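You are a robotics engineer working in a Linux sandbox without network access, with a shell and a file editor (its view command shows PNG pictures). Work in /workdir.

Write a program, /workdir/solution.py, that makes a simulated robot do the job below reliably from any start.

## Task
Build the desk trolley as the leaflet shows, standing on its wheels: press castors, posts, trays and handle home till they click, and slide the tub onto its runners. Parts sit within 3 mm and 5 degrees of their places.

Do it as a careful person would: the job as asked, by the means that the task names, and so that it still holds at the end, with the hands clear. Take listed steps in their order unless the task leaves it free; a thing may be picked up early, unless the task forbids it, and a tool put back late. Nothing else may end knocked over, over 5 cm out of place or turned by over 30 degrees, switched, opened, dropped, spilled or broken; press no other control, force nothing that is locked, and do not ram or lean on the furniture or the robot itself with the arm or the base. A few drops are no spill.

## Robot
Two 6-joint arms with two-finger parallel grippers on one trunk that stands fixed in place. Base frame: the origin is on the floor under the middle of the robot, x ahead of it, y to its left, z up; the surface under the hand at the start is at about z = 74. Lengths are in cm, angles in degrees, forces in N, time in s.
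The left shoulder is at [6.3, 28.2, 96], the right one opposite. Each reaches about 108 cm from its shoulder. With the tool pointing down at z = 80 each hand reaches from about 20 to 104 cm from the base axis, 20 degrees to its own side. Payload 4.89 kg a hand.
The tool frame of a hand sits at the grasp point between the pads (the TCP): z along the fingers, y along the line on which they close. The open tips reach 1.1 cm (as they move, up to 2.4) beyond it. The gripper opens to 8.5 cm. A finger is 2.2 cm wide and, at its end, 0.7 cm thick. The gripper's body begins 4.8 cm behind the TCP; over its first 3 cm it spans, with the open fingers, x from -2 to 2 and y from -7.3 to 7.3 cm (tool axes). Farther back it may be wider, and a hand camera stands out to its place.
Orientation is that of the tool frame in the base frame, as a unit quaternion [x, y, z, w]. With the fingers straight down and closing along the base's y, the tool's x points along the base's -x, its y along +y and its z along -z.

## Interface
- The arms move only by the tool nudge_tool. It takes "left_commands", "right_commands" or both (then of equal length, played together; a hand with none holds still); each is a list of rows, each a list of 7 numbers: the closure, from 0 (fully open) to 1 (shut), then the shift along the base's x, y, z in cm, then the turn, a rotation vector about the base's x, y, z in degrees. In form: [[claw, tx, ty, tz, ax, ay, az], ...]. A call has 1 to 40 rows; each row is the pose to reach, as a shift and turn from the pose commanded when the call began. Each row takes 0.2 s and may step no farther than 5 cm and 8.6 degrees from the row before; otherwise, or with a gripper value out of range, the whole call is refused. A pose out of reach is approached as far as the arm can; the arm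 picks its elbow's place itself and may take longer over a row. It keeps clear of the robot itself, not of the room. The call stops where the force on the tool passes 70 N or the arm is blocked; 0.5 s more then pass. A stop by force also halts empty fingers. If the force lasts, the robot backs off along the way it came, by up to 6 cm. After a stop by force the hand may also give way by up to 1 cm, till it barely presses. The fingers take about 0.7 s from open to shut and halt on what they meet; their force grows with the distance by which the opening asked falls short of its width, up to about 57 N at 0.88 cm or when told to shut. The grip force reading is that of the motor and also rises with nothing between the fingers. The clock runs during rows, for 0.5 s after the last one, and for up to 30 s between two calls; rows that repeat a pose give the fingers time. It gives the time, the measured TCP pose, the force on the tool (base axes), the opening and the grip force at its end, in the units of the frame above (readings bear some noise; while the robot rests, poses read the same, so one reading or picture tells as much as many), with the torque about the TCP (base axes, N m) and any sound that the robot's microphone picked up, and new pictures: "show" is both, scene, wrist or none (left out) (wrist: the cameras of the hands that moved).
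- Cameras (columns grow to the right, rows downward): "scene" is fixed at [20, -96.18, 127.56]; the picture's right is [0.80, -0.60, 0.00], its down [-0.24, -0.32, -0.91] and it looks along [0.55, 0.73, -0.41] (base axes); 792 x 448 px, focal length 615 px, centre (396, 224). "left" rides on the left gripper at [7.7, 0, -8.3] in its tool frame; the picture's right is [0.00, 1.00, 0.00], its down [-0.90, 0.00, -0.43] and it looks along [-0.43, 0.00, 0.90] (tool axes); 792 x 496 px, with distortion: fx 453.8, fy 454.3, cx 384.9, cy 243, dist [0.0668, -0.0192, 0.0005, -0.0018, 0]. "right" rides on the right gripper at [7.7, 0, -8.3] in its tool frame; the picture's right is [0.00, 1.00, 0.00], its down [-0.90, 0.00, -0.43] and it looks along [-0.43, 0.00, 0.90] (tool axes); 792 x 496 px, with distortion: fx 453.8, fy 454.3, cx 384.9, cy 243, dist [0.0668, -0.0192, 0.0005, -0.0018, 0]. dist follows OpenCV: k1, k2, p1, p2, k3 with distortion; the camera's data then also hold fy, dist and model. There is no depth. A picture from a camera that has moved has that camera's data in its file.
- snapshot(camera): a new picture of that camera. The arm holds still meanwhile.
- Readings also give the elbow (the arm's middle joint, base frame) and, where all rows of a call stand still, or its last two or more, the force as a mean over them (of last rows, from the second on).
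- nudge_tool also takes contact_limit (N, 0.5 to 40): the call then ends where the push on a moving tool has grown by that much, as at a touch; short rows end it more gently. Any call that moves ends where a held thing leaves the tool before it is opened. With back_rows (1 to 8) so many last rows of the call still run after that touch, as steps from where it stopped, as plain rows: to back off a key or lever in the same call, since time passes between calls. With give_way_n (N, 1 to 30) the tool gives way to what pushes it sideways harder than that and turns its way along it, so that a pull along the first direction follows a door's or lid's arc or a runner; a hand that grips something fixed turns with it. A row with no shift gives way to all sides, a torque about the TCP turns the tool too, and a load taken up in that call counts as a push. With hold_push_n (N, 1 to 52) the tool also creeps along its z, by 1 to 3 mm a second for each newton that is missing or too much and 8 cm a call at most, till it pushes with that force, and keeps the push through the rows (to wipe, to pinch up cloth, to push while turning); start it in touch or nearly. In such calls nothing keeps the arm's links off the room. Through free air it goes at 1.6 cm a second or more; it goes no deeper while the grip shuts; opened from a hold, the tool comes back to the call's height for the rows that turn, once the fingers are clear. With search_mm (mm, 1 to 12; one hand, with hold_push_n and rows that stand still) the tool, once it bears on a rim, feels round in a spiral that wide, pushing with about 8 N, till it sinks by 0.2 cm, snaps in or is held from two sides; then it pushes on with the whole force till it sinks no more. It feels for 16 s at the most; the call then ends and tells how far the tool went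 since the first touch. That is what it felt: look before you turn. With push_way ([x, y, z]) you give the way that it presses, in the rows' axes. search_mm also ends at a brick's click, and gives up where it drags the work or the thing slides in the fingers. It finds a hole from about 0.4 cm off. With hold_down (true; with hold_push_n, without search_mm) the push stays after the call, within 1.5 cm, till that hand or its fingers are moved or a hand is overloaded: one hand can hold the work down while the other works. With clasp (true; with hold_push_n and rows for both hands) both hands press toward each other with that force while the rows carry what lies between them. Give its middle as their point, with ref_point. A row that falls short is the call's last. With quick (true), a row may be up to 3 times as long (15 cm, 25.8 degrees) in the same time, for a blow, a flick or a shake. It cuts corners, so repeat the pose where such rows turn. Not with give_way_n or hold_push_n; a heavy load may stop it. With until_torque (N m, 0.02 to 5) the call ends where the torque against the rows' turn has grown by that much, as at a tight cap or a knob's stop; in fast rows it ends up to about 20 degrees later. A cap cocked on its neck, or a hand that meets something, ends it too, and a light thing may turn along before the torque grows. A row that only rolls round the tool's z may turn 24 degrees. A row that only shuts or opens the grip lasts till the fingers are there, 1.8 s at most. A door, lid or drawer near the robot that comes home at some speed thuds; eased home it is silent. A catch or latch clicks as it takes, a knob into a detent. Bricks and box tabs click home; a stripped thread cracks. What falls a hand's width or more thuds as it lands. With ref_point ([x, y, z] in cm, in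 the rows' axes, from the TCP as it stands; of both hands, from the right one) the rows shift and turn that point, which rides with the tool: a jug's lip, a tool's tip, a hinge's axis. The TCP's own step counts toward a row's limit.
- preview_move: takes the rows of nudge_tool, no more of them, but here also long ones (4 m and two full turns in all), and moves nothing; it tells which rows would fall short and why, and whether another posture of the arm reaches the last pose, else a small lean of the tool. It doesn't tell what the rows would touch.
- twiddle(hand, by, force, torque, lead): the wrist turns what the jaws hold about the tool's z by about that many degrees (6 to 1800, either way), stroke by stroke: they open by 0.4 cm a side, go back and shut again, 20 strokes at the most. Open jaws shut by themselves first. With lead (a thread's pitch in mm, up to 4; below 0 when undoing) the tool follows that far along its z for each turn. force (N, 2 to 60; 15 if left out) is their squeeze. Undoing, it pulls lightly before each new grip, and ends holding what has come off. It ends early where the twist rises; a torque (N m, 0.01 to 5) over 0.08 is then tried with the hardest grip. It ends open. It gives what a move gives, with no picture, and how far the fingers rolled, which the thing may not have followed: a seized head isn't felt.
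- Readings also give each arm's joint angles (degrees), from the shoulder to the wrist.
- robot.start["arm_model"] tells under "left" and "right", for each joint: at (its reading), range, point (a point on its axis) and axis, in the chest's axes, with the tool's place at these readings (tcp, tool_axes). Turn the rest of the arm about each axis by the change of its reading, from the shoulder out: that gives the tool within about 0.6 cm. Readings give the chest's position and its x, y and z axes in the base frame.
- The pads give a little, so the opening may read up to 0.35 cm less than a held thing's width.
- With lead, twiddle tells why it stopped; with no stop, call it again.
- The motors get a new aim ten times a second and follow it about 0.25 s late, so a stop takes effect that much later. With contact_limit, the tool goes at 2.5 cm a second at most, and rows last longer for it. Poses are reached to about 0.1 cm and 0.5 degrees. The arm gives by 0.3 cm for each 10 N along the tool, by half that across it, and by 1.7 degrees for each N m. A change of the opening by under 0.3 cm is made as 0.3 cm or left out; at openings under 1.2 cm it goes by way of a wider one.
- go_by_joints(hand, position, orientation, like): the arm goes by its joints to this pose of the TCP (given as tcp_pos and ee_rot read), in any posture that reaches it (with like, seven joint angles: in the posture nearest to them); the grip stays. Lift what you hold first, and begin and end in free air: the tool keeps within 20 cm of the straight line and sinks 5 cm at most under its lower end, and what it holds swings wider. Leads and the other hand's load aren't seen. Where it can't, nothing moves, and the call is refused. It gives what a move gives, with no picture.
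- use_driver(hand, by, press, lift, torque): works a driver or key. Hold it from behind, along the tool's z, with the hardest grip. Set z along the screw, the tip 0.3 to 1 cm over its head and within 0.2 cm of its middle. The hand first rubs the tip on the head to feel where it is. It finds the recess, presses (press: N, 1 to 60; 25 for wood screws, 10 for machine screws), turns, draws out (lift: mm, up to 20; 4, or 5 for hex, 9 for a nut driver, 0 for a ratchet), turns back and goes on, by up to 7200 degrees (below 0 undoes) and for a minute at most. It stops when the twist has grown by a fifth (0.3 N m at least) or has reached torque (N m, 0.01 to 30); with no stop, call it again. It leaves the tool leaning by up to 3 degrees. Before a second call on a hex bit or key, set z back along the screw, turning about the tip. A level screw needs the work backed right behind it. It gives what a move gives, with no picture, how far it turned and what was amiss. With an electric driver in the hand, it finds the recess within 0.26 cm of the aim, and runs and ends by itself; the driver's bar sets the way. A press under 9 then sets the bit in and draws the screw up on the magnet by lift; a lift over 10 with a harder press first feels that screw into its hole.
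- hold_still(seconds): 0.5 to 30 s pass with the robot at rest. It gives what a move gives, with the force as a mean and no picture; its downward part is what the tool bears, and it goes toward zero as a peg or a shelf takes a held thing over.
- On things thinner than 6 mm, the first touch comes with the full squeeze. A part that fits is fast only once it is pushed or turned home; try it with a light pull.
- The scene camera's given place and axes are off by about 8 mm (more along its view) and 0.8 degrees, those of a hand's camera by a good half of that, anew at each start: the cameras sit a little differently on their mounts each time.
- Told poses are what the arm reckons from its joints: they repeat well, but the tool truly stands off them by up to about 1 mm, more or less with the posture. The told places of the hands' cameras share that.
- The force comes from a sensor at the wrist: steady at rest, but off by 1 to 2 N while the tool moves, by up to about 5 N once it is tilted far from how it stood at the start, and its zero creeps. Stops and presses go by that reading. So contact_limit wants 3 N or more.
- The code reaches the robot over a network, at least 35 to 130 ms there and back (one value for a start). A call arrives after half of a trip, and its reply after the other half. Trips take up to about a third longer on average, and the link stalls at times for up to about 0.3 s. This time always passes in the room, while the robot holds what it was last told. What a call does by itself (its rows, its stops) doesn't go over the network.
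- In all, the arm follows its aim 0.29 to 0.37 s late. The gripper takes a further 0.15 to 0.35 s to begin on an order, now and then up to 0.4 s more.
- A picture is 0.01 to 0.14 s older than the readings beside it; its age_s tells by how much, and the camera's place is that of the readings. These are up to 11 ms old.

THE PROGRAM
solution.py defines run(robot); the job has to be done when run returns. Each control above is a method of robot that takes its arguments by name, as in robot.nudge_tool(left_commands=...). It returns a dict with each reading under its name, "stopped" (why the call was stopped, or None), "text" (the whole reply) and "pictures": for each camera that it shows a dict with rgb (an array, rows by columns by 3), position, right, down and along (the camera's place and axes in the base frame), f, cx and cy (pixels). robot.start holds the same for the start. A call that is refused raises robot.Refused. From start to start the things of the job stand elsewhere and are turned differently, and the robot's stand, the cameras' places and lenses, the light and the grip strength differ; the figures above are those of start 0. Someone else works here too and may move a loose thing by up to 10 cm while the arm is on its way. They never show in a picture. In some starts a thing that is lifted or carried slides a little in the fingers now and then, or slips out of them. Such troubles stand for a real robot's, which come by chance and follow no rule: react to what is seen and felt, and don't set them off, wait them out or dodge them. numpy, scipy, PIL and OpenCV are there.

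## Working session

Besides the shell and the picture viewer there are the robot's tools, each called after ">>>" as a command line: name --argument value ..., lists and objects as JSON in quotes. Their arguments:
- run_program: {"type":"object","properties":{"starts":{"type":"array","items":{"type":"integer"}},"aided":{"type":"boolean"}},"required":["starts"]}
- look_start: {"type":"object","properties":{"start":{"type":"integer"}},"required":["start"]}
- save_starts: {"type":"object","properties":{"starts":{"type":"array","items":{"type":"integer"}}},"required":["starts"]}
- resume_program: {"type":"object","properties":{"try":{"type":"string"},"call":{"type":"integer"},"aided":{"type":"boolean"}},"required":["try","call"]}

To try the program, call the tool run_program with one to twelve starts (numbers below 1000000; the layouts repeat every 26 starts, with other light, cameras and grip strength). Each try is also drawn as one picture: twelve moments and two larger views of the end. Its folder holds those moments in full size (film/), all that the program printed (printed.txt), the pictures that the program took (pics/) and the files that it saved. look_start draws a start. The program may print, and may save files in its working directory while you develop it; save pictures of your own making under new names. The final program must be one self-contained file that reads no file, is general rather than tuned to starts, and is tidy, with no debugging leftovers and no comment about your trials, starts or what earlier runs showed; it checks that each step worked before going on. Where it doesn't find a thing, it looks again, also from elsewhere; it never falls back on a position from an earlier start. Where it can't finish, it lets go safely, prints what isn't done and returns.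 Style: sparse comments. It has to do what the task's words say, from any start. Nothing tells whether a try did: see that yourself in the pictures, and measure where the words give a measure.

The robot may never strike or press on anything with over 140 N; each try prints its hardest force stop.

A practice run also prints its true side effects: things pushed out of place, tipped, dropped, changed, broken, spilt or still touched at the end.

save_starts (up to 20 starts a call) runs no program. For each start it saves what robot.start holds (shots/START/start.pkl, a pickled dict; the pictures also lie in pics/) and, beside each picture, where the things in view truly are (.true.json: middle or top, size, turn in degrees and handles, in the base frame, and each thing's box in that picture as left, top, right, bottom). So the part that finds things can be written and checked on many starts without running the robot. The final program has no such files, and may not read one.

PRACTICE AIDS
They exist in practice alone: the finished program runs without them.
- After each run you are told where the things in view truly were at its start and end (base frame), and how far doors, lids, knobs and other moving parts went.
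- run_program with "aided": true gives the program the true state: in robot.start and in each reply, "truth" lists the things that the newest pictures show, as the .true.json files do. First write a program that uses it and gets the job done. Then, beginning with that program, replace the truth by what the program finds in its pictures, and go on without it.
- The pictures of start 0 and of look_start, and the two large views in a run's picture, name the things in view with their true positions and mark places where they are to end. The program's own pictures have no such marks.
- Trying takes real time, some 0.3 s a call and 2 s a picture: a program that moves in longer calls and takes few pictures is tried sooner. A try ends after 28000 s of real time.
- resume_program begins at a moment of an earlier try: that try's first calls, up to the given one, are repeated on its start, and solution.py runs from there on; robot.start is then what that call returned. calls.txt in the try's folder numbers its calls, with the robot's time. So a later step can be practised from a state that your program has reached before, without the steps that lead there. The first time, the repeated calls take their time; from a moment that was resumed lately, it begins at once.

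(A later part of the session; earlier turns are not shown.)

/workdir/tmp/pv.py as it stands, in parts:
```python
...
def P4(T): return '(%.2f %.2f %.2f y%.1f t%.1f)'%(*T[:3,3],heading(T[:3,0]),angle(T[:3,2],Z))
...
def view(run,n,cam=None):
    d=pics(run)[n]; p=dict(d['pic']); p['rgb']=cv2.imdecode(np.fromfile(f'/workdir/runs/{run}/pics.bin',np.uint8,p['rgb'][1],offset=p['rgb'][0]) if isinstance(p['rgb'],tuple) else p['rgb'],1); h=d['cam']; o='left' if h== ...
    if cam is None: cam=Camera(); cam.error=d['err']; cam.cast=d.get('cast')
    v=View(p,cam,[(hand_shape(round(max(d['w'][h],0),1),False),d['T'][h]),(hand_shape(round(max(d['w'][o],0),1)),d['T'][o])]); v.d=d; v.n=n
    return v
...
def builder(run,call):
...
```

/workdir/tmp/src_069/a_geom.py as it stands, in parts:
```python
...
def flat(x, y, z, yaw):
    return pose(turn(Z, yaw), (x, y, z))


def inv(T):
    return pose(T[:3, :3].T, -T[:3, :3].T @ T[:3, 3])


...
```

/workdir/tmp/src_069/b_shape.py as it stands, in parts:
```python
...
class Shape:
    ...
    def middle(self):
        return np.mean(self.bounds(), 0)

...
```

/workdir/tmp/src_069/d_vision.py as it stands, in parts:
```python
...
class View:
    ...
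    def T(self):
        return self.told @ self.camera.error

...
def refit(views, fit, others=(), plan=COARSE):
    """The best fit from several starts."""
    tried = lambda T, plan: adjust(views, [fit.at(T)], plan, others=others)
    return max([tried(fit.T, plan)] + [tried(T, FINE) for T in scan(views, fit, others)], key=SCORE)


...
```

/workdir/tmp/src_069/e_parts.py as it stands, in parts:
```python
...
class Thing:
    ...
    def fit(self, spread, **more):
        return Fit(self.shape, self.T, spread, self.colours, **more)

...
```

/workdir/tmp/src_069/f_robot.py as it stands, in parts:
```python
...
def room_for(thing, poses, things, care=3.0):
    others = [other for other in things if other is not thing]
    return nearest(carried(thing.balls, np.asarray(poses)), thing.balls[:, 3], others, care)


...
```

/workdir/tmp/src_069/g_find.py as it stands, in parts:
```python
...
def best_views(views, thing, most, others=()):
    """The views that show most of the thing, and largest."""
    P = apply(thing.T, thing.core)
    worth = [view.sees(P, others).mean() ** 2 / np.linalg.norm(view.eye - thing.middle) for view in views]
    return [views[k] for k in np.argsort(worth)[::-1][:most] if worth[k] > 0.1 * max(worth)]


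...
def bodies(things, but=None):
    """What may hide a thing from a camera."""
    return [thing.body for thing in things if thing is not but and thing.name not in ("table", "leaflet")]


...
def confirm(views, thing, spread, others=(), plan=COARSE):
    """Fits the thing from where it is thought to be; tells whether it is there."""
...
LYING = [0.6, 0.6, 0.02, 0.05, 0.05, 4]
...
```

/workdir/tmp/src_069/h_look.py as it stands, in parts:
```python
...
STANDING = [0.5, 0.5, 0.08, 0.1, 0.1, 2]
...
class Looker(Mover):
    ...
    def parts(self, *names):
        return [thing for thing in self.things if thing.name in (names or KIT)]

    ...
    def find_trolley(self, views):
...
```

View /workdir/runs/069_start341/film.png

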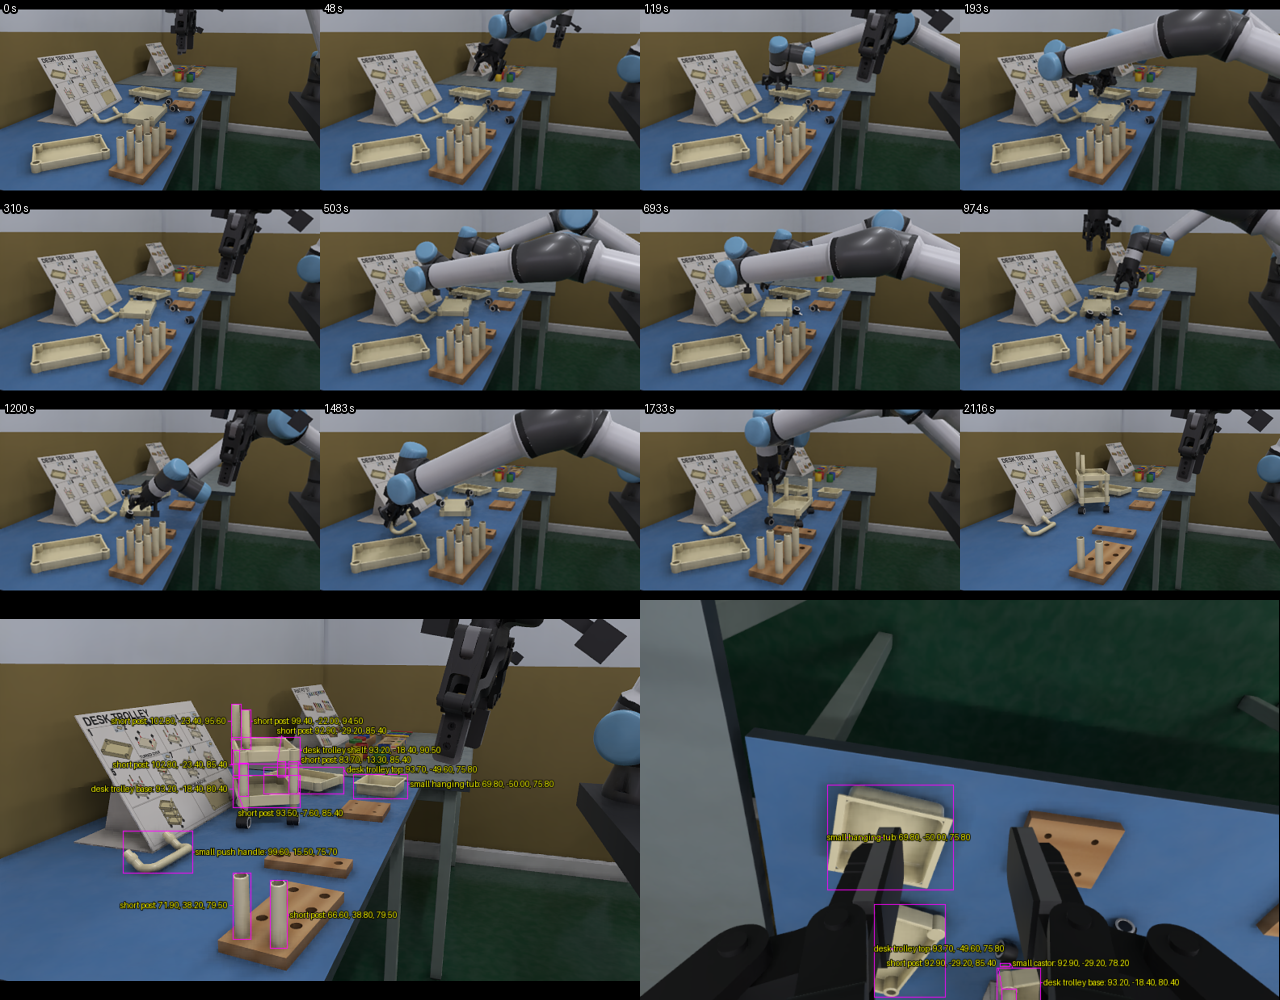

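```bash
cd /workdir/runs/069_start341; sed -n '1,130p' log.txt | cut -c1-230
```

```text
[55 p26 40s]    take_stock -> base(81.49 -6.46 76.54 y89.9 t179.9) shelf(90.92 33.79 73.99 y41.3 t0.0) top(92.05 -40.99 75.05 y-16.8 t0.0) tub(69.79 -49.94 73.99 y83.6 t0.0) handle(97.80 0.27 76.48 y163.2 t134.7) castor(94.33 -25.
[55 p26 40s] == step 1 wall 282
[55 p26 40s] mount_castor [-9.2  5.7  0. ]
[62 p29 48s]    inspect -> castor(94.45 -25.10 75.13 y-107.4 t54.2) pics [26, 27, 28] scores [0.56]
[69 p30 48s]    approach -> right castor(94.58 -25.36 74.93 y-106.8 t52.4) G(w2.7 o4.2 c-0.00) tool (93.94 -27.72 76.93 y73.6 t175.7) pics [29] scores [0.72]
[71 p30 48s]    close -> 2.73
[79 p32 50s]    measure -> castor(87.21 -15.62 80.91 y-48.8 t2.8) base(81.50 -6.49 76.53 y89.9 t179.9) hold [1.94 0.01 3.27] swing -73.0 pics [30, 31] scores [0.63, 0.6]
[86 p34 52s]    measure -> castor(87.10 -15.73 79.99 y-46.8 t0.8) base(81.46 -6.51 76.51 y89.9 t179.8) hold [1.96 0.   3.16] swing -87.1 pics [32, 33] scores [0.7, 0.62]
[95 p34 52s]    STOP row 3 (right hand): touch; the  [87.26, -16.15, 82.1] [0.7, 1.5, -0.1]
[101 p36 53s]    measure -> castor(87.09 -15.76 81.08 y-45.3 t0.2) base(82.88 -7.90 76.61 y91.6 t179.9) hold [2.01 0.01 3.21] swing -76.5 pics [34, 35] scores [0.65, 0.63]
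[108 p38 54s]    measure -> castor(88.85 -16.98 80.16 y-43.2 t0.1) base(82.76 -7.98 76.51 y91.5 t179.8) hold [1.95 0.06 3.11] swing -88.0 pics [36, 37] scores [0.67, 0.59]
[117 p38 54s]    STOP row 3 (right hand): touch; the  [88.9, -17.55, 82.1] [0.1, 1.1, -0.2]
[123 p40 54s]    measure -> castor(88.55 -16.92 81.15 y-43.7 t0.3) base(84.21 -9.51 76.55 y93.4 t179.9) hold [2.13 0.08 2.92] swing -77.0 pics [38, 39] scores [0.61, 0.6]
[130 p42 56s]    measure -> castor(90.48 -18.46 79.98 y-41.7 t0.5) base(84.35 -9.45 76.61 y93.5 t180.0) hold [2.06 0.01 2.92] swing -74.1 pics [40, 41] scores [0.65, 0.63]
[139 p42 56s]    STOP row 3 (right hand): touch; the  [90.99, -18.87, 82.12] [-0.2, 1.9, 0.5]
[145 p44 57s]    measure -> castor(90.51 -18.16 81.27 y-41.7 t0.2) base(85.67 -10.87 76.47 y96.7 t179.9) hold [2.18 0.   2.83] swing -72.2 pics [42, 43] scores [0.62, 0.56]
[152 p46 58s]    measure -> castor(92.58 -19.38 79.84 y-38.8 t0.3) base(85.89 -11.08 76.61 y96.8 t180.0) hold [2.07 0.01 2.96] swing -81.7 pics [44, 45] scores [0.64, 0.6]
[161 p46 58s]    STOP row 3 (right hand): touch; the  [93.02, -20.1, 82.14] [-0.2, 1.2, 0.2]
[162 p46 58s] !! insert the castor doesn't go into its place pics [44, 45] scores [0.64, 0.6]
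[162 p46 58s] recover
[168 p49 58s] put_aside right
[168 p49 59s] set_down right (98.43 -27.23 74.97 y-91.8 t52.4)
[172 p49 59s]    STOP row 6 (right hand): touch; the  [98.2, -30.42, 78.89] [1.3, -0.8, 0.4]
[172 p49 59s]    relax (98.20 -30.42 78.89 y91.8 t152.6) [ 1.4 -2.   1.3] False
[203 p61 75s]    take_stock -> base(87.36 -12.67 76.54 y100.3 t179.9) shelf(90.92 33.76 73.97 y41.4 t0.1) top(92.07 -40.98 75.07 y-16.9 t0.0) tub(69.78 -49.89 74.01 y83.6 t0.0) handle(99.01 0.66 76.47 y173.4 t134.7) castor(63.22 -
[203 p61 75s] mount_castor [-9.2  5.7  0. ]
[212 p64 82s]    inspect -> castor(73.74 -24.97 76.20 y-4.8 t52.3) pics [62, 61, 63] scores [0.35]
[215 p65 82s] !! approach the castor is not where it was pics [64] scores [0.45]
[215 p65 82s] recover
[241 p77 97s]    take_stock -> base(87.34 -12.69 76.53 y100.3 t179.9) shelf(90.93 33.77 73.97 y41.4 t0.1) top(92.03 -40.99 75.11 y-16.8 t0.0) tub(69.79 -49.90 74.03 y83.6 t0.1) handle(99.02 0.65 76.47 y173.5 t134.7) castor(69.52 -
[241 p77 97s] mount_castor [-9.2  5.7  0. ]
[251 p80 101s]    inspect -> castor(63.16 -5.96 75.08 y133.6 t52.3) pics [78, 77, 79] scores [0.57]
[258 p81 101s]    approach -> right castor(63.25 -6.04 74.95 y134.8 t51.6) G(w2.7 o4.2 c-0.00) tool (61.68 -4.48 77.01 y-44.8 t171.7) pics [80] scores [0.78]
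[260 p81 101s]    close -> 2.73
[267 p83 103s]    measure -> castor(94.45 -20.50 81.01 y-39.4 t3.4) base(87.50 -12.68 76.56 y100.4 t179.9) hold [2.11 0.04 3.07] swing -73.8 pics [81, 82] scores [0.61, 0.67]
[274 p85 103s]    measure -> castor(94.72 -20.75 79.96 y-34.6 t0.4) base(87.49 -12.63 76.61 y100.3 t179.9) hold [2.1  0.05 3.06] swing -81.0 pics [83, 84] scores [0.6, 0.77]
[283 p85 103s]    insert -> [-0.02  0.02  0.06] [0.2 0.8 0. ] tool (95.11 -21.22 81.63 y148.1 t155.0)
[285 p85 103s]    relax (95.12 -21.24 80.93 y148.1 t155.0) [0.1 0.3 0.1] False
[292 p87 104s] !! measure the castor or the trolley is not where it was pics [85, 86] scores [0.62, 0.04]
[292 p87 104s] recover
[298 p90 106s] put_aside right
[298 p90 106s] set_down right (73.28 -8.49 74.98 y-45.2 t51.6)
[301 p90 106s]    STOP row 6 (right hand): touch; the  [75.44, -10.96, 78.96] [0.1, -1.3, 0.1]
[301 p90 106s]    relax (75.44 -10.96 78.96 y138.5 t152.5) [-0.8 -1.3  0.2] False
[333 p102 124s]    take_stock -> base(90.24 -15.26 76.55 y105.1 t179.9) shelf(90.94 33.77 73.98 y41.4 t0.1) top(92.05 -40.99 75.09 y-16.8 t0.0) tub(69.80 -49.91 74.05 y83.6 t0.1) handle(99.96 1.09 76.47 y-178.2 t134.7) castor(69.5
[333 p102 124s] mount_castor [-9.2  5.7  0. ]
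[341 p105 132s]    inspect -> castor(73.83 -24.92 75.83 y-11.3 t43.5) pics [103, 102, 104] scores [0.38]
[348 p106 132s]    approach -> right castor(73.97 -24.96 75.92 y-6.0 t43.7) G(w2.7 o4.2 c-0.00) tool (76.42 -24.98 78.25 y175.9 t172.4) pics [105] scores [0.5]
[350 p106 132s]    close -> 2.67
[358 p108 134s]    measure -> castor(97.80 -22.10 81.05 y-31.1 t0.9) base(90.29 -15.19 76.67 y105.1 t179.9) hold [2.36 0.22 2.89] swing -79.7 pics [106, 107] scores [0.65, 0.57]
[365 p110 135s]    measure -> castor(98.22 -22.66 80.04 y-29.5 t0.3) base(90.29 -15.21 76.67 y105.1 t179.9) hold [2.35 0.18 2.96] swing -87.1 pics [108, 109] scores [0.61, 0.58]
[372 p110 135s]    STOP row 3 (right hand): touch; the  [95.18, -21.05, 80.99] [0.6, 0.7, -0.9]
[372 p110 135s]    insert -> [-3.64  2.21 -0.66] [-0.2  0.5 -0.5] tool (95.18 -21.05 80.99 y150.2 t154.4)
[372 p110 135s]    relax (95.18 -21.05 80.99 y150.2 t154.4) [-0.2  0.5 -0.5] False
[381 p112 137s]    measure -> castor(97.74 -22.14 81.92 y-35.8 t0.7) base(88.96 -15.17 76.50 y108.2 t180.0) hold [2.59 0.33 2.15] swing -103.6 pics [110, 111] scores [0.58, 0.62]
[388 p114 139s]    measure -> castor(97.02 -22.14 80.40 y-26.3 t0.8) base(89.07 -15.09 76.57 y108.2 t179.8) hold [2.61 0.32 1.62] swing -66.2 pics [112, 113] scores [0.59, 0.74]
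[395 p114 139s]    insert -> [0.03 0.   0.13] [-0.2  0.3 -0.1] tool (98.81 -22.99 80.59 y158.6 t154.7)
[397 p114 139s]    relax (98.82 -23.00 79.87 y158.6 t154.7) [-0.1 -0.2 -0.1] False
[404 p116 140s]    measure -> castor(97.41 -22.08 81.28 y-26.7 t0.2) base(89.18 -15.12 76.54 y108.6 t179.9) hold [2.58 0.32 1.49] swing -68.9 pics [114, 115] scores [0.59, 0.67]
[413 p116 140s]    insert -> [-0.06  0.    0.22] [ 0.  -0.2 -0.1] tool (98.90 -22.98 80.53 y158.5 t154.6)
[415 p116 140s]    relax (98.91 -23.01 79.84 y158.5 t154.6) [-0.2 -0.4  0.2] False
[417 p116 140s] !! mount_castor the castor didn't click home pics [114, 115] scores [0.59, 0.67]
[417 p116 140s] recover
[423 p119 141s] put_aside right
[423 p119 141s] set_down right (81.37 2.74 75.06 y-51.0 t43.7)
[427 p119 141s]    STOP row 5 (right hand): touch; the  [83.18, 0.39, 78.55] [0.0, -1.6, 1.4]
[427 p119 141s]    relax (83.18 0.39 78.55 y135.3 t161.3) [-1.2 -2.2  1.8] False
[457 p131 159s]    take_stock -> base(89.09 -15.15 76.52 y108.6 t179.9) shelf(90.92 33.77 73.98 y41.4 t0.1) top(92.06 -40.99 75.08 y-16.9 t0.0) tub(69.79 -49.86 74.05 y83.6 t0.1) handle(99.97 1.10 76.46 y-178.1 t134.7) castor(69.5
[457 p131 159s] mount_castor [-9.2  5.7  0. ]
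[465 p134 168s]    inspect -> castor(69.57 -17.69 74.84 y-12.4 t49.2) pics [131, 133, 132] scores [0.34]
[472 p135 168s]    approach -> right castor(69.71 -17.69 74.76 y-13.1 t48.9) G(w2.7 o3.4 c0.62) tool (72.11 -18.27 77.51 y167.0 t178.7) pics [134] scores [0.73]
[474 p135 168s]    close -> 2.73
[482 p137 170s]    measure -> castor(97.24 -22.06 80.86 y-31.0 t4.2) base(89.17 -15.13 76.61 y108.6 t180.0) hold [ 2.07 -0.03  3.79] swing -93.3 pics [135, 136] scores [0.63, 0.66]
[489 p139 170s]    measure -> castor(97.46 -22.10 80.16 y-26.0 t1.0) base(89.16 -15.10 76.63 y108.6 t179.9) hold [ 2.12 -0.04  3.71] swing -105.1 pics [137, 138] scores [0.64, 0.7]
[496 p139 170s]    STOP row 3 (right hand): touch; the  [93.74, -20.46, 80.1] [0.7, 0.5, 1.3]
[496 p139 170s]    insert -> [-3.99  1.96 -2.07] [ 0.2 -0.4  1.4] tool (93.74 -20.46 80.10 y155.6 t154.8)
[496 p139 170s]    relax (93.74 -20.46 80.10 y155.6 t154.8) [ 0.2 -0.4  1.4] False
[503 p141 171s]    measure -> castor(97.55 -22.05 80.99 y-26.2 t0.2) base(89.16 -15.12 76.63 y108.6 t180.0) hold [ 2.09 -0.07  3.87] swing -103.2 pics [139, 140] scores [0.63, 0.66]
[510 p141 171s]    STOP row 3 (right hand): touch; the  [93.72, -20.37, 80.19] [0.7, 0.5, 1.7]
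[510 p141 171s]    insert -> [-3.94  2.   -2.14] [0.1 0.1 1.9] tool (93.72 -20.37 80.19 y156.2 t155.0)
[510 p141 171s]    relax (93.72 -20.37 80.19 y156.2 t155.0) [0.1 0.1 1.9] False
[517 p143 172s]    measure -> castor(97.50 -22.03 81.18 y-25.9 t0.5) base(89.47 -15.05 76.65 y109.8 t180.0) hold [ 2.1  -0.09  3.93] swing -106.6 pics [141, 142] scores [0.62, 0.67]
[524 p145 173s]    measure -> castor(97.87 -21.75 80.07 y-24.8 t0.0) base(89.47 -15.01 76.64 y109.8 t180.0) hold [ 2.1  -0.05  3.91] swing -105.2 pics [143, 144] scores [0.64, 0.68]
[531 p145 173s]    STOP row 3 (right hand): touch; the  [94.06, -20.18, 80.31] [0.6, 0.5, 1.7]
[531 p145 173s]    insert -> [-4.04  1.97 -2.06] [-0.4  0.1  1.2] tool (94.06 -20.18 80.31 y156.4 t154.8)
[531 p145 173s]    relax (94.06 -20.18 80.31 y156.4 t154.8) [-0.4  0.1  1.2] False
[533 p145 173s] !! mount_castor the castor didn't click home pics [143, 144] scores [0.64, 0.68]
[533 p145 173s] recover
[539 p148 173s] put_aside right
[539 p148 174s] set_down right (74.62 -0.87 75.01 y-28.1 t48.9)
[543 p148 174s]    STOP row 7 (right hand): touch; the  [77.65, -2.85, 79.63] [-0.1, -1.1, 0.6]
[543 p148 174s]    relax (77.65 -2.85 79.63 y153.7 t154.7) [-1.1 -1.5  0.1] False
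[573 p160 190s]    take_stock -> base(89.58 -15.14 76.50 y110.2 t179.9) shelf(90.92 33.76 73.97 y41.4 t0.1) top(92.04 -41.00 75.08 y-16.8 t0.0) tub(69.79 -49.90 74.08 y83.6 t0.1) handle(99.96 1.10 76.46 y-178.1 t134.7) castor(79.0
[573 p160 190s] mount_castor [-9.2  5.7  0. ]
[581 p163 197s]    inspect -> castor(76.50 -10.33 74.85 y-91.7 t66.2) pics [161, 160, 162] scores [0.57]
[588 p164 198s]    approach -> right castor(76.45 -10.29 74.72 y-92.8 t67.7) G(w3.1 o4.6 c1.40) tool (77.22 -10.74 77.56 y-174.2 t140.7) pics [163] scores [0.81]
[590 p164 198s]    close -> 3.35
[591 p164 198s] put_aside right
[591 p164 198s] set_down right (71.61 -10.41 74.82 y-92.8 t67.7)
[593 p164 198s]    STOP row 13 (right hand): touch; the [72.45, -10.84, 77.57] [1.4, 1.3, 0.8]
[593 p164 198s]    relax (72.45 -10.84 77.57 y-174.1 t140.7) [0.4 0.9 0.3] False
[604 p167 200s]    inspect -> castor(71.73 -10.40 74.66 y-94.7 t64.2) pics [165, 166, 164] scores [0.6]
[610 p168 201s]    approach -> right castor(71.47 -10.38 74.71 y-93.0 t67.4) G(w3.1 o4.6 c1.40) tool (74.37 -10.86 77.85 y172.1 t155.4) pics [167] scores [0.82]
[612 p168 201s]    close -> 3.35
[618 p170 201s]    measure -> castor(98.05 -21.76 81.16 y-25.0 t0.2) base(89.54 -15.20 76.50 y110.3 t179.9) hold [1.55 0.99 3.98]  pics [168, 169] scores [0.75, 0.79]
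[622 p170 202s]    dip [ 0.01 -0.03  0.62] [ 0.4 -0.4 -0.2]
[623 p170 202s]    insert -> [-0.   -0.05  0.16] [-0.2 -0.6  1.4] tool (98.28 -23.90 81.85 y-115.1 t134.9)
[627 p170 202s]    heard: snap
[627 p170 202s]    relax (98.31 -23.96 81.68 y-115.1 t134.0) [-3.9 -0.5 21.5] True
[630 p170 202s] == step 2 wall 1451
[630 p170 202s] mount_castor [-9.2 -5.7  0. ]
[640 p173 207s]    inspect -> castor(79.33 -1.60 74.71 y-66.8 t65.5) pics [171, 170, 172] scores [0.49]
[648 p174 207s]    approach -> left castor(79.16 -1.60 74.75 y-69.1 t65.7) G(w3.1 o4.6 c1.20) tool (81.66 -1.35 77.50 y-160.0 t167.6) pics [173] scores [0.8]
[650 p174 207s]    close -> 3.4
[658 p176 208s]    measure -> castor(87.34 -25.91 81.10 y-113.2 t0.7) base(89.57 -15.28 76.50 y109.7 t179.9) hold [1.89 0.86 3.07]  pics [174, 175] scores [0.74, 0.79]
[662 p176 208s]    dip [ 0.05 -0.04  0.61] [ 0.  -0.1  0.6]
[663 p176 208s]    insert -> [ 0.04 -0.04  0.17] [ 0.2 -0.1  2.7] tool (85.71 -26.00 81.33 y154.1 t125.4)
[667 p176 208s]    heard: snap
[667 p176 208s]    relax (85.68 -26.01 81.17 y154.3 t124.3) [-3.4  1.9 18.3] True
[670 p176 208s] == step 3 wall 1520
[670 p176 208s] mount_castor [9.2 5.7 0. ]
[679 p179 216s]    inspect -> castor(85.99 -1.78 74.71 y51.7 t65.5) pics [176, 178, 177] scores [0.35]
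[685 p180 217s]    approach -> right castor(85.97 -1.82 74.81 y55.1 t67.6) G(w3.1 o4.6 c1.40) tool (86.68 -1.75 77.31 y132.9 t131.3) pics [179] scores [0.8]
[687 p180 217s]    close -> 3.4
[688 p180 217s] put_aside right
[688 p180 218s] set_down right (82.57 1.70 74.82 y55.1 t67.6)
[690 p180 218s]    STOP row 8 (right hand): the held th [83.3, 1.81, 78.33] [0.8, 1.9, -0.4]
[690 p180 218s] !! set_down the castor slipped out of the fingers pics [179] scores [0.8]
[690 p180 218s] recover
[719 p192 229s]    take_stock -> base(89.64 -15.33 76.54 y109.9 t179.9) shelf(90.90 33.77 73.95 y41.4 t0.1) top(92.05 -41.00 75.08 y-16.9 t0.0) tub(69.78 -49.93 74.07 y83.5 t0.1) handle(99.94 1.09 76.46 y-178.2 t134.7) castor(87.7
```

```bash
cd /workdir/runs/069_start341; sed -n '160,275p' log.txt | cut -c1-250
```

```text
[823 p210 248s] == step 5 wall 1788
[823 p210 248s] turn_over
[823 p210 248s] carry_base  
[823 p210 248s] drag_to_edge
[823 p210 248s] clear_away handle(99.94 1.09 76.46 y-178.2 t134.7) lane(0.00 0.00 0.00 y0.0 t0.0)
[830 p213 249s]    inspect -> handle(99.94 1.09 76.41 y-178.1 t133.0) pics [211, 210, 212] scores [0.66]
[837 p214 249s]    approach -> left handle(99.85 1.11 76.52 y-177.5 t132.9) G(w2.0 o3.4 c-0.02) tool (98.82 6.82 77.06 y-177.7 t152.0) pics [213] scores [0.76]
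[839 p214 249s]    close -> 2.0
[840 p214 249s] put_aside left  None
[840 p214 249s] set_down left (99.08 15.49 76.50 y167.5 t132.9)
[842 p214 249s]    STOP row 5 (left hand): touch; the c [99.62, 21.31, 79.7] [0.3, -0.3, 1.5]
[842 p214 249s]    relax (99.62 21.31 79.70 y167.5 t152.6) [-3.2 -1.1  1.5] True
[846 p214 249s] drag 
[846 p214 249s] rub base(89.97 -14.89 76.58 y109.5 t179.9)  
[853 p215 250s]    approach -> right base(90.01 -15.30 76.56 y109.2 t179.9) G(w6.0 o6.0 c0.00) tool (90.01 -15.32 79.04 y109.1 t179.5) pics [214] scores [0.88]
[861 p216 250s]    locate_trolley -> base(62.92 -8.68 76.62 y90.4 t180.0) pics [215] scores [0.95]
[861 p216 250s] carry_base  
[869 p217 252s]    approach -> left base(62.82 -8.62 76.47 y90.3 t179.7) G(w2.5 o4.6 c0.00) tool (56.25 -8.69 75.14 y-89.3 t89.7) pics [216] scores [0.83]
[871 p217 252s]    close -> 2.52
[873 p217 252s] set_down left (70.40 -5.68 79.08 y-90.0 t0.0)
[878 p217 253s]    STOP row 12 (left hand): touch; the  [63.88, -5.63, 80.33] [-1.2, -2.5, 6.0]
[878 p217 253s]    relax (63.88 -5.63 80.33 y89.4 t90.1) [-1.1 -1.8  5.1] True
[884 p218 253s]    locate_trolley -> base(70.49 -5.46 79.08 y-90.3 t0.0) pics [217] scores [0.83]
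[884 p218 253s] move_trolley
[884 p218 253s] carry_base  
[891 p219 253s]    approach -> left base(70.54 -5.49 79.03 y-90.3 t0.3) G(w0.6 o3.0 c0.29) tool (63.99 -5.57 82.58 y89.9 t175.0) pics [218] scores [0.76]
[893 p219 253s]    close -> 0.65
[894 p219 253s] set_down left (78.40 -5.46 79.08 y-90.0 t0.0)
[896 p219 253s]    STOP row 12 (left hand): touch; the  [71.86, -5.55, 82.62] [0.1, -0.1, 0.5]
[896 p219 253s]    relax (71.86 -5.55 82.62 y90.4 t175.0) [ 0.2  0.6 -0.4] True
[902 p220 254s]    locate_trolley -> base(78.35 -5.38 79.07 y-89.6 t0.0) pics [219] scores [0.85]
[902 p220 254s] == step 6 wall 1927
[902 p220 254s] mount_post [9.2 5.7 0. ] 0
[902 p220 254s]    inspect -> post(70.28 23.27 75.80 y0.4 t0.0) pics [219] scores [0.85]
[910 p221 254s]    approach -> right post(70.48 23.46 75.68 y-0.2 t0.1) G(w2.0 o3.6 c0.17) tool (70.48 23.44 83.05 y-165.2 t160.1) pics [220] scores [0.87]
[912 p221 254s]    close -> 2.0
[920 p223 255s]    measure -> post(84.18 -14.66 85.01 y118.5 t0.9) base(78.29 -5.54 78.99 y-89.7 t0.2) hold [2.57 0.1  6.91]  pics [221, 222] scores [0.74, 0.87]
[923 p223 255s]    dip [0.03 0.01 0.62] [0.2 0.5 6.6]
[923 p223 255s]    insert -> [0.03 0.01 0.62] [0.2 0.5 6.6] tool (84.18 -14.65 89.55 y-43.8 t159.4)
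[927 p223 255s]    heard: snap
[927 p223 255s]    relax (84.26 -14.68 88.90 y-43.7 t159.4) [ 0.   0.6 20. ] True
[930 p223 255s] == step 7 wall 1975
[930 p223 255s] mount_post [ 9.2 -5.7  0. ] 0
[930 p223 256s]    inspect -> post(64.92 23.92 75.81 y0.1 t0.0) pics [221, 222] scores [0.74, 0.87]
[937 p224 256s]    approach -> left post(64.92 23.93 75.72 y-1.1 t0.1) G(w2.0 o3.6 c0.17) tool (64.90 23.96 83.03 y-151.2 t160.1) pics [223] scores [0.79]
[939 p224 256s]    close -> 1.95
[946 p226 257s]    measure -> post(72.63 -14.84 84.85 y-104.7 t1.1) base(78.55 -5.46 78.99 y-89.5 t0.1) hold [ 2.45 -0.02  6.92]  pics [224, 225] scores [0.73, 0.79]
[950 p226 257s]    dip [0.03 0.   0.26] [-0.2  0.  -0.2]
[950 p226 257s]    insert -> [0.03 0.   0.26] [-0.2  0.  -0.2] tool (72.91 -14.58 89.17 y105.4 t159.4)
[954 p226 257s]    heard: snap
[954 p226 257s]    relax (72.96 -14.58 88.88 y105.3 t159.6) [-0.4 -0.5 18.5] True
[957 p226 257s] == step 8 wall 2019
[957 p226 257s] mount_post [-9.2  5.7  0. ] 0
[957 p226 257s]    inspect -> post(70.85 28.26 75.80 y-0.3 t0.0) pics [224, 225] scores [0.73, 0.79]
[964 p227 257s]    approach -> left post(70.88 28.20 75.77 y-1.7 t0.6) G(w2.0 o3.6 c0.17) tool (70.90 28.10 83.20 y-61.6 t159.4) pics [226] scores [0.84]
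[966 p227 257s]    close -> 1.95
[975 p229 258s]    measure -> post(84.16 3.75 84.97 y165.9 t1.3) base(78.48 -5.33 79.04 y-89.2 t0.2) hold [ 2.49 -0.08  6.96]  pics [227, 228] scores [0.73, 0.82]
[979 p229 258s]    dip [0.04 0.04 0.65] [-0.3  0.4  6.2]
[979 p229 258s]    insert -> [0.04 0.04 0.65] [-0.3  0.4  6.2] tool (84.10 4.21 89.63 y105.8 t158.2)
[982 p229 258s]    heard: snap
[982 p229 258s]    relax (84.17 4.20 89.03 y105.6 t158.3) [ 0.1  0.7 13.2] True
[985 p229 258s] == step 9 wall 2066
[985 p229 258s] mount_post [-9.2 -5.7  0. ] 0
[985 p229 258s]    inspect -> post(65.49 28.92 75.80 y-2.2 t0.1) pics [227, 228] scores [0.73, 0.82]
[991 p230 258s]    approach -> left post(65.42 28.89 75.72 y-1.6 t0.6) G(w2.0 o3.6 c0.17) tool (65.45 28.92 83.13 y-166.4 t160.7) pics [229] scores [0.81]
[993 p230 258s]    close -> 2.0
[1002 p232 260s]    measure -> post(72.66 3.82 85.02 y59.2 t0.5) base(78.65 -5.27 79.07 y-89.4 t0.1) hold [2.54 0.08 6.94]  pics [230, 231] scores [0.68, 0.66]
[1007 p232 260s]    dip [-0.04  0.01  0.25] [-0.4 -0.3 -0.2]
[1007 p232 260s]    insert -> [-0.04  0.01  0.25] [-0.4 -0.3 -0.2] tool (72.91 3.93 89.32 y-103.1 t160.7)
[1011 p232 260s]    heard: snap
[1011 p232 260s]    relax (73.02 3.80 89.00 y-102.8 t160.7) [ 0.2  0.2 20.9] True
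[1014 p232 260s] == step 10 wall 2115
[1014 p232 260s] mount_tray shelf 1
[1014 p232 260s]    inspect -> shelf(90.90 33.77 73.95 y41.4 t0.1) pics [230, 231] scores [0.68, 0.66]
[1022 p233 260s]    approach -> left shelf(90.95 33.76 73.94 y41.2 t0.3) G(w0.6 o3.0 c0.29) tool (95.05 28.71 77.41 y41.1 t174.7) pics [232] scores [0.79]
[1024 p233 260s]    close -> 0.65
[1036 p236 263s]    measure -> shelf(78.52 -5.31 92.50 y-88.9 t0.9) base(78.66 -5.58 79.11 y-89.7 t0.1) hold [ 0.11 -6.45  3.44]  pics [233, 234, 235] scores [0.75, 0.77]
[1038 p236 263s]    dip [0.03 0.02 0.75] [-0.5 -0.3  1.7]
[1039 p236 263s]    insert -> [0.05 0.06 0.21] [-0.3 -0.4  1.2] tool (72.21 -5.14 92.79 y-89.8 t174.7)
[1039 p236 263s]    relax (72.21 -5.14 92.79 y-89.8 t174.7) [-0.3 -0.4  1.2] False
[1047 p238 264s]    lay_in -> (0.04 -0.06 0.15 y0.3 t0.2) pics [236, 237] scores [0.62, 0.75]
[1047 p238 264s] poke shelf(78.78 -5.38 89.33 y-89.9 t0.3) [0.   0.   0.55]
[1054 p239 264s]    approach -> left shelf(78.73 -5.44 89.30 y-89.8 t0.3) G(w0.0 o0.0 c0.00) tool (78.64 -5.39 92.89 y90.5 t179.5) pics [238] scores [0.87]
[1061 p239 264s]    heard: snap
[1061 p239 264s]    relax (78.72 -5.44 91.91 y90.5 t179.1) [-1.1 -0.9 23.9] True
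[1063 p239 264s] == step 11 wall 2197
[1063 p239 264s] mount_post [9.2 5.7 0. ] 1
[1063 p239 265s]    inspect -> post(66.10 33.82 75.81 y1.4 t0.0) pics [238] scores [0.87]
[1070 p240 265s]    approach -> right post(66.04 33.74 75.80 y3.0 t0.4) G(w2.0 o3.6 c0.17) tool (65.96 33.70 83.13 y-102.0 t159.9) pics [239] scores [0.79]
[1072 p240 265s]    close -> 2.0
[1080 p242 266s]    measure -> post(84.36 -14.38 94.92 y28.1 t1.2) base(78.75 -5.60 79.04 y-89.9 t0.1) hold [2.42 0.08 7.1 ]  pics [240, 241] scores [0.77, 0.81]
[1087 p244 266s]    measure -> post(84.42 -14.64 93.78 y30.7 t0.4) base(78.74 -5.60 79.07 y-89.9 t0.0) hold [2.23 0.09 7.25]  pics [242, 243] scores [0.69, 0.72]
[1091 p244 266s]    dip [ 0.02 -0.02  0.97] [ 0.1  0.  12.4]
[1091 p244 266s]    insert -> [ 0.02 -0.02  0.97] [ 0.1  0.  12.4] tool (84.75 -15.22 100.31 y-74.2 t159.8)
[1098 p244 266s]    relax (84.90 -15.31 97.97 y-74.1 t158.7) [ 2.8 -1.1 12.3] False
[1101 p244 266s] poke post(84.45 -14.80 91.77 y30.1 t0.0) [0.   0.   8.55] 
[1101 p244 266s] steady left  
[1104 p245 267s] !! approach the base is not where it was pics [244] scores [0.21]
[1109 p246 267s] !! approach the post is not where it was pics [245] scores [0.06]
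[1109 p246 267s] recover
[1142 p261 281s] !! inspect the post is not where it was pics [259, 258, 260] scores [0.03]
[1142 p261 281s]    take_stock -> base(80.99 -6.27 79.08 y-71.8 t0.0) top(93.69 -49.52 75.10 y-16.7 t0.3) tub(69.79 -49.92 74.07 y83.6 t0.1) handle(102.24 15.41 76.44 y177.3 t133.1) 3 3
[1142 p261 281s] mount_post [9.2 5.7 0. ] 1
[1142 p261 281s]    inspect -> post(71.41 33.22 75.80 y0.3 t0.0) pics [259, 258, 260] scores [0.03]
[1150 p262 281s]    approach -> right post(71.42 33.30 75.69 y1.3 t0.4) G(w2.0 o3.6 c0.00) tool (71.36 33.27 83.06 y-103.3 t149.6) pics [261] scores [0.8]
[1152 p262 281s]    close -> 1.95
[1160 p264 283s] !! measure the post or the trolley is not where it was pics [262, 263] scores [0.6, 0.36]
[1160 p264 283s] recover
[1166 p267 284s] put_aside right
[1166 p267 285s] set_down right (98.40 -22.40 75.16 y-90.0 t0.0)
[1168 p267 285s]    STOP row 7 (right hand): the force o [98.87, -22.4, 93.51] [0.1, 2.3, 6.1]
[1168 p267 285s]    travel right (89.18 -13.19 102.49 y122.6 t150.1) -> (98.42 -22.38 86.04 y164.6 t150.2) [1.92 1.95] other (60.63 0.26 102.66 y161.9 t150.6)
[1168 p267 285s] !! set_down the arm met something on its way pics [264, 266, 265] scores [0.24]
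[1168 p267 285s] recover
[1174 p270 286s] put_aside right
[1174 p270 287s] set_down right (98.40 -22.40 75.16 y-90.0 t0.0)
```

```bash
cd /workdir/tmp; cat pv.py; python3 pv.py 069_start341 30 31 32 33 -z 2>&1 | tail -3
```

```text
#!/usr/bin/env python3
"""pv.py RUN n n n [-k zoom] [-c cols] [-raw] [-z size]: logged pictures with their fits -> tmp/a.png"""
import sys; sys.path.insert(0,'/workdir/tmp')
from dv import *
load_src('abcdefghij',globals())
def P4(T): return '(%.2f %.2f %.2f y%.1f t%.1f)'%(*T[:3,3],heading(T[:3,0]),angle(T[:3,2],Z))
def mkshape(d):
    s=Shape(); s.__dict__.update(d); s.tubes=[t if len(t)==6 else (*t,np.zeros(3)) for t in s.tubes]; return s
_c={}
def pics(run):
    if run not in _c: _c[run]=pickle.load(open((glob.glob(f'/workdir/runs/{run}/pics.pkl')+glob.glob(f'/workdir/runs/{run}*/pics.pkl'))[0],'rb'))
    return _c[run]
def view(run,n,cam=None):
    d=pics(run)[n]; p=dict(d['pic']); p['rgb']=cv2.imdecode(np.fromfile(f'/workdir/runs/{run}/pics.bin',np.uint8,p['rgb'][1],offset=p['rgb'][0]) if isinstance(p['rgb'],tuple) else p['rgb'],1); h=d['cam']; o='left' if h=='right' else 'right'
    if cam is None: cam=Camera(); cam.error=d['err']; cam.cast=d.get('cast')
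    v=View(p,cam,[(hand_shape(round(max(d['w'][h],0),1),False),d['T'][h]),(hand_shape(round(max(d['w'][o],0),1)),d['T'][o])]); v.d=d; v.n=n
    return v
def states(run): return pickle.load(open((glob.glob(f'/workdir/runs/{run}/states.pkl')+glob.glob(f'/workdir/runs/{run}*/states.pkl'))[0],'rb'))
def builder(run,call):
    class R: pass
    d=pickle.load(open(f'/workdir/tmp/states/{run}.pkl','rb')) if call is None else states(run)[call]
    s=Builder.__new__(Builder); s.left,s.right=s.arms=[Arm(h) for h in HANDS]; s.random=np.random.default_rng(1); s.snapped=False
    s.wanted=dict(d['wanted']); s.things=[]
    for t in d['things']:
        th=Thing(t['name'],mkshape(t['shape'])); th.__dict__.update({k:v for k,v in t.items() if k!='shape'}); s.things.append(th)
    s.table,s.leaflet,s.trolley=s.things[:3]; s.holders=s.parts('holder'); s.wheel_seats=[]; s.scatter=3.0; s.calibrated=True; s.tub_off=0; s.unloaded=np.zeros(3); s.__dict__.update(d.get('more',{})); s.tub=(s.parts('hanging tub') or [None])[0]
    for a,(e,c,claw,T,w) in zip(s.arms,d['arms']): a.camera.error,a.camera.cast,a.claw,a.T,a.aim,a.width=e,c,claw,T,T,w
    return s
if __name__=='__main__':
    a=sys.argv[1:]; opt=lambda k,d: float(a.pop(a.index(k)+1)) if k in a else d
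    k,c,z,sc=opt('-k',1),opt('-c',2),opt('-z',0),opt('-s',1); ims=[]; ns=[int(x) for x in a[1:] if x.isdigit()]
    for n in ns:
        v=view(a[0],n); fits=[] if '-raw' in a else [(mkshape(s),T) for s,T,_ in v.d['fits'][-2:]]
        mid=lambda f: apply(f[1],np.mean(f[0].bounds(),0))
        if "-lab" in a: v.rgb=(PAL[v.label][...,::-1]/1.15).astype(np.uint8)
        ims.append(overlay(v,fits,k,0.15,mid((mkshape(v.d['fits'][-2:][0][0]),v.d['fits'][-2:][0][1])) if z else None,z,flip=True))
    mont(ims,int(c),'/workdir/tmp/a.png',sc,labels=ns)
    a=sys.argv[1:]; opt=lambda k,d: float(a.pop(a.index(k)+1)) if k in a else d
                                          ~~~~~^^^^^^^^^^^^^^
IndexError: pop index out of range
```

```bash
cd /workdir/tmp; python3 pv.py 069_start341 30 31 32 33 -z 110 -k 3 -c 2 2>&1 | tail -3
```

```text
(no output)
```

View /workdir/tmp/a.png

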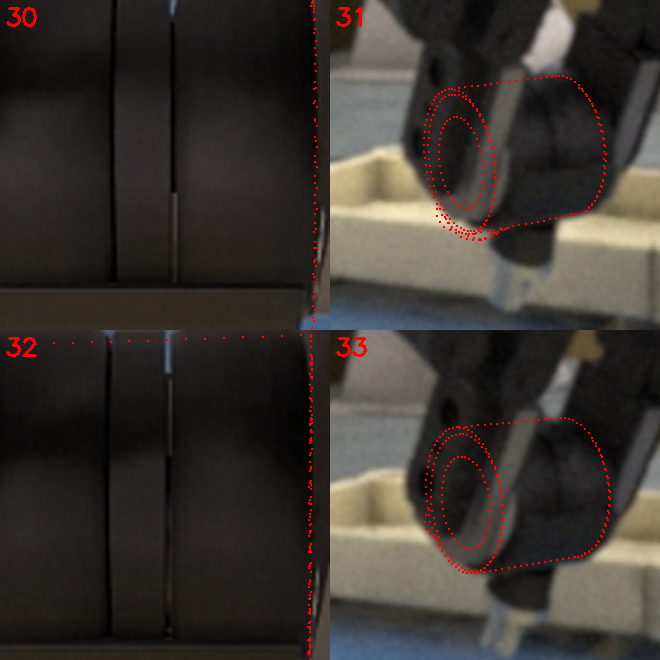

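```bash
cd /workdir/runs; for r in 068_* 069_*; do echo $r $(grep -o 'swing [-0-9.]*' $r/log.txt | cut -d' ' -f2 | tr '\n' ' ' | cut -c1-150); done; cd ../tmp; python3 pv.py 069_start341 244 245 246 247 248 249 250 251 252 253 254 255 -c 4 -s 0.5 2>&1 | tail -3
```

```text
068_start312 -25.1 -10.1 -26.1 -25.7
068_start314 -26.5 -25.6 -26.4 -23.3
068_start315 -28.3 -11.8 -23.0 -23.4
068_start317 -26.6 -12.1 -25.8 -12.5
068_start323 -26.9 -26.5 -13.5 -24.9
068_start324 -27.4 -26.8 -24.1 -25.4
068_start325 -29.1 -8.8 -24.2 -14.2
068_start328 -24.8 -10.4 -27.3 -11.4
068_start330 -88.6 -88.6 -24.3 -13.6 -21.5
068_start333 -29.2 -12.4 -24.1 -24.3
068_start335 -26.0 -27.4 -20.7 -13.0
068_start337 -25.6 -11.1 -24.2 -10.4
069_start338 -25.6 -25.2 -26.8 -25.2
069_start339 -26.9 -18.9 -25.1 -14.3
069_start340 -26.1 -10.7 -25.7 -22.6
069_start341 -73.0 -87.1 -76.5 -88.0 -77.0 -74.1 -72.2 -81.7 -73.8 -81.0 -79.7 -87.1 -103.6 -66.2 -68.9 -93.3 -105.1 -103.2 -106.6 -105.2 -26.1
069_start342 -29.4 -25.7 -11.7 -11.9
069_start343 -18.2 -28.5 -23.4 -10.2
069_start344 -26.4 -24.7 -11.6 -23.6
069_start345 -24.7 -25.3
069_start346 -25.9 -25.9 -25.7 -25.7 -24.1 -14.1
069_start347 -25.8 -11.4 -26.4
069_start348 -27.2 -24.4 -13.2
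069_start349 -26.2 -26.2 -14.5 -25.8
```

View /workdir/tmp/a.png

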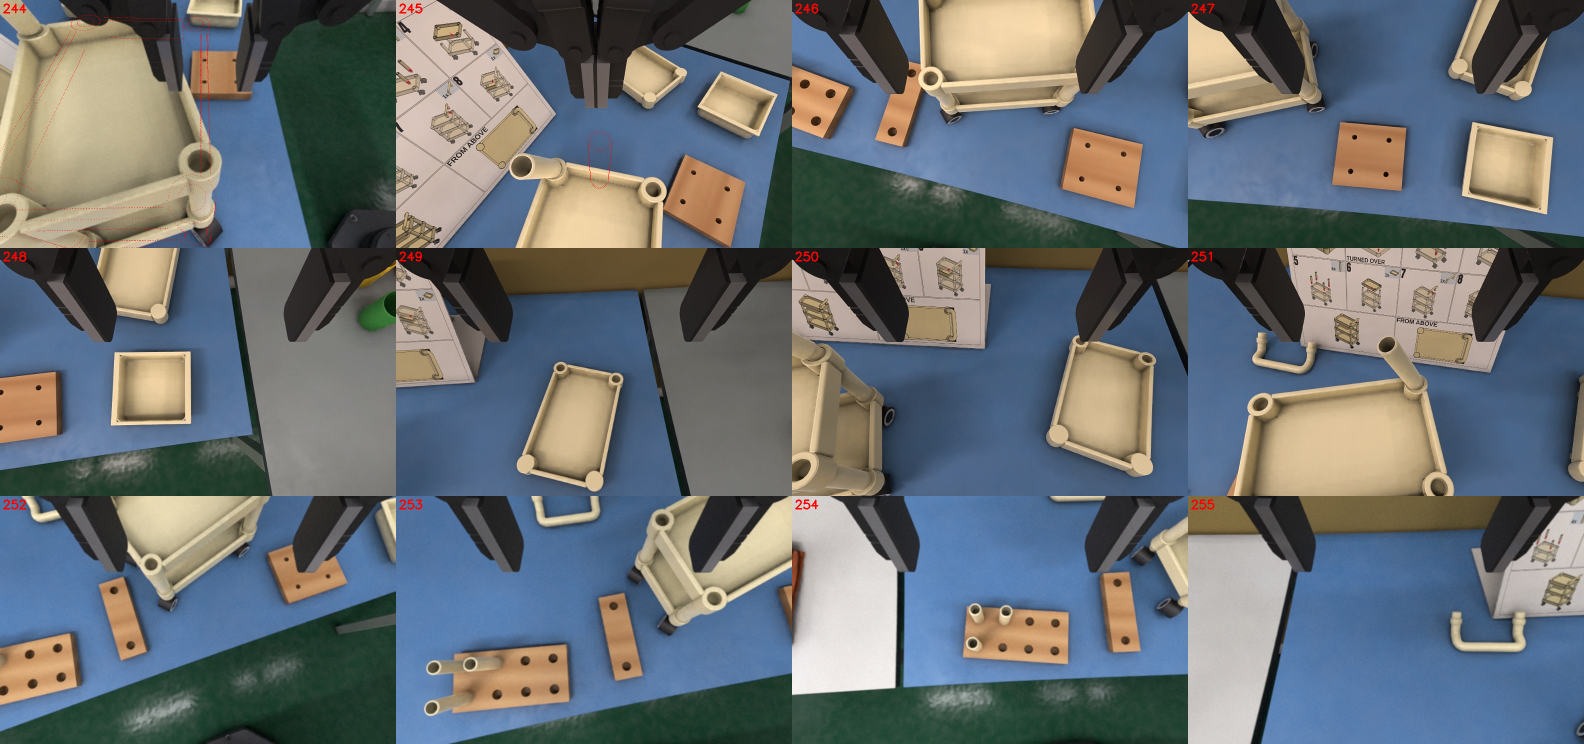

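```bash
cd /workdir; grep -n "def confirm" -A16 src/g_find.py; grep -n "^LYING\|^LOOSE\|^TRUSTED\|^COARSE\|^FINE\|^SCORE" src/*.py; grep -n "def refit" -A14 src/*.py; grep -n "def best_views" -A12 src/*.py
cd tmp; cat > t341.py <<'E'
from pv import *
run='069_start341'
s=builder(run,1063)
views=[view(run,n) for n in range(246,258)]
post=min(s.parts('post'),key=lambda t:math.dist(t.middle[:2],(66.1,33.8)))
s.trolley.T=flat(78.74,-5.60,79.07,-89.9)
post.T=flat(84.45,-14.80,91.77,30.1)
print('rider',room_for(post,[post.T],[s.trolley]))
stood=s.trolley.T
s.find_trolley(views); print(P4(s.trolley.T))
post.T=s.trolley.T@inv(stood)@post.T; print(P4(post.T))
for sp in (LYING,STANDING,[0.1,0.1,0.4,2,2,0.1]):
    f=refit(best_views(views,post,3),post.fit(sp),bodies(s.things,post)); print(P4(f.T),f.score, [v.n for v in best_views(views,post,3)])
print(confirm(views,post,LYING,bodies(s.things,post)))
E
python3 t341.py
```

```text
133:def confirm(views, thing, spread, others=(), plan=COARSE):
134-    """Fits the thing from where it is thought to be; tells whether it is there."""
135-    views, before = best_views(views, thing, 4, others), thing.T
136-    if views:
137-        fit = refit(views, thing.fit(spread, pivot=np.mean(thing.bounds, 0)), others, plan)
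138-        thing.T = fit.T
139-        if fit.score > TRUSTED and presence(views, thing, others) > max(1.05 - fit.score, 0.35):
140-            return True
141-    thing.T = before
142-    return False
143-
144-
145-def search(views, thing, points, xy, radius, rotations, heights, most, known):
146-    """Resting poses near xy that put the thing's points where the views have its colour."""
147-    size, middle = 0.3, points.mean(0)
148-    half = radius + np.linalg.norm(points - middle, axis=1).max() + 2 * size
149-    corner = np.array([xy[0] - half, xy[1] - half, TABLE])
src/d_vision.py:190:COARSE = ((16, True), (10, True), (6, True), (4, False), (3, False), (2, False), (2, False))
src/d_vision.py:191:FINE = COARSE[3:]
src/d_vision.py:193:SCORE = lambda fit: fit.score
src/g_find.py:4:TRUSTED = 0.4
src/g_find.py:167:LYING = [0.6, 0.6, 0.02, 0.05, 0.05, 4]
src/g_find.py:169:LOOSE = [0.6, 0.6, 0.4, 8, 8, 8]
src/d_vision.py:262:def refit(views, fit, others=(), plan=COARSE):
src/d_vision.py-263-    """The best fit from several starts."""
src/d_vision.py-264-    tried = lambda T, plan: adjust(views, [fit.at(T)], plan, others=others)
src/d_vision.py-265-    return max([tried(fit.T, plan)] + [tried(T, FINE) for T in scan(views, fit, others)], key=SCORE)
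src/d_vision.py-266-
src/d_vision.py-267-
src/d_vision.py-268-def register(views, fits, others=(), pinned=1):
src/d_vision.py-269-    """Fits a part and the trolley to each other. All but the first views may shift a little, as the arms' readings do."""
src/d_vision.py-270-    part, trolley = fits
src/d_vision.py-271-    part = refit(views, part, [*others, (trolley.shape, trolley.T)])
src/d_vision.py-272-    trolley = refit(views, trolley, [*others, (part.shape, part.T)])
src/d_vision.py-273-    fits = [fit.at(fit.T) for fit in (part, trolley)]
src/d_vision.py-274-    for view in views[pinned:]:
src/d_vision.py-275-        view.camera = copy.copy(view.camera)
src/d_vision.py-276-    adjust(views, fits, FINE, [Mount(view.camera, (0.2, 0.2, 0.2), 0.2) for view in views[pinned:]], others)
src/g_find.py:100:def best_views(views, thing, most, others=()):
src/g_find.py-101-    """The views that show most of the thing, and largest."""
src/g_find.py-102-    P = apply(thing.T, thing.core)
src/g_find.py-103-    worth = [view.sees(P, others).mean() ** 2 / np.linalg.norm(view.eye - thing.middle) for view in views]
src/g_find.py-104-    return [views[k] for k in np.argsort(worth)[::-1][:most] if worth[k] > 0.1 * max(worth)]
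src/g_find.py-105-
src/g_find.py-106-
src/g_find.py-107-def best_fit(views, thing, poses, spread, others=(), most=3):
src/g_find.py-108-    """Fits the thing from each of the poses, and gives the fit that agrees best with the views."""
src/g_find.py-109-    thing = Thing(thing.name, thing.shape, poses[0], thing.colours)
src/g_find.py-110-    views = best_views(views, thing, most, others)
src/g_find.py-111-    pivot = (thing.bounds[0] + thing.bounds[1]) / 2
src/g_find.py-112-    fits = [Fit(thing.shape, T, spread, thing.colours, pivot=pivot) for T in poses]
rider [-1.4]
(80.99 -6.27 79.07 y-71.8 t0.0)
(89.28 -13.24 91.77 y48.2 t0.0)
(89.33 -13.42 91.77 y48.2 t0.0) 0.25031897921957097 [251, 250, 257]
(89.33 -13.41 91.77 y48.2 t0.0) 0.25457138009668956 [251, 250, 257]
(89.26 -13.31 92.04 y48.2 t1.5) 0.33928314584183683 [251, 250, 257]
False
```

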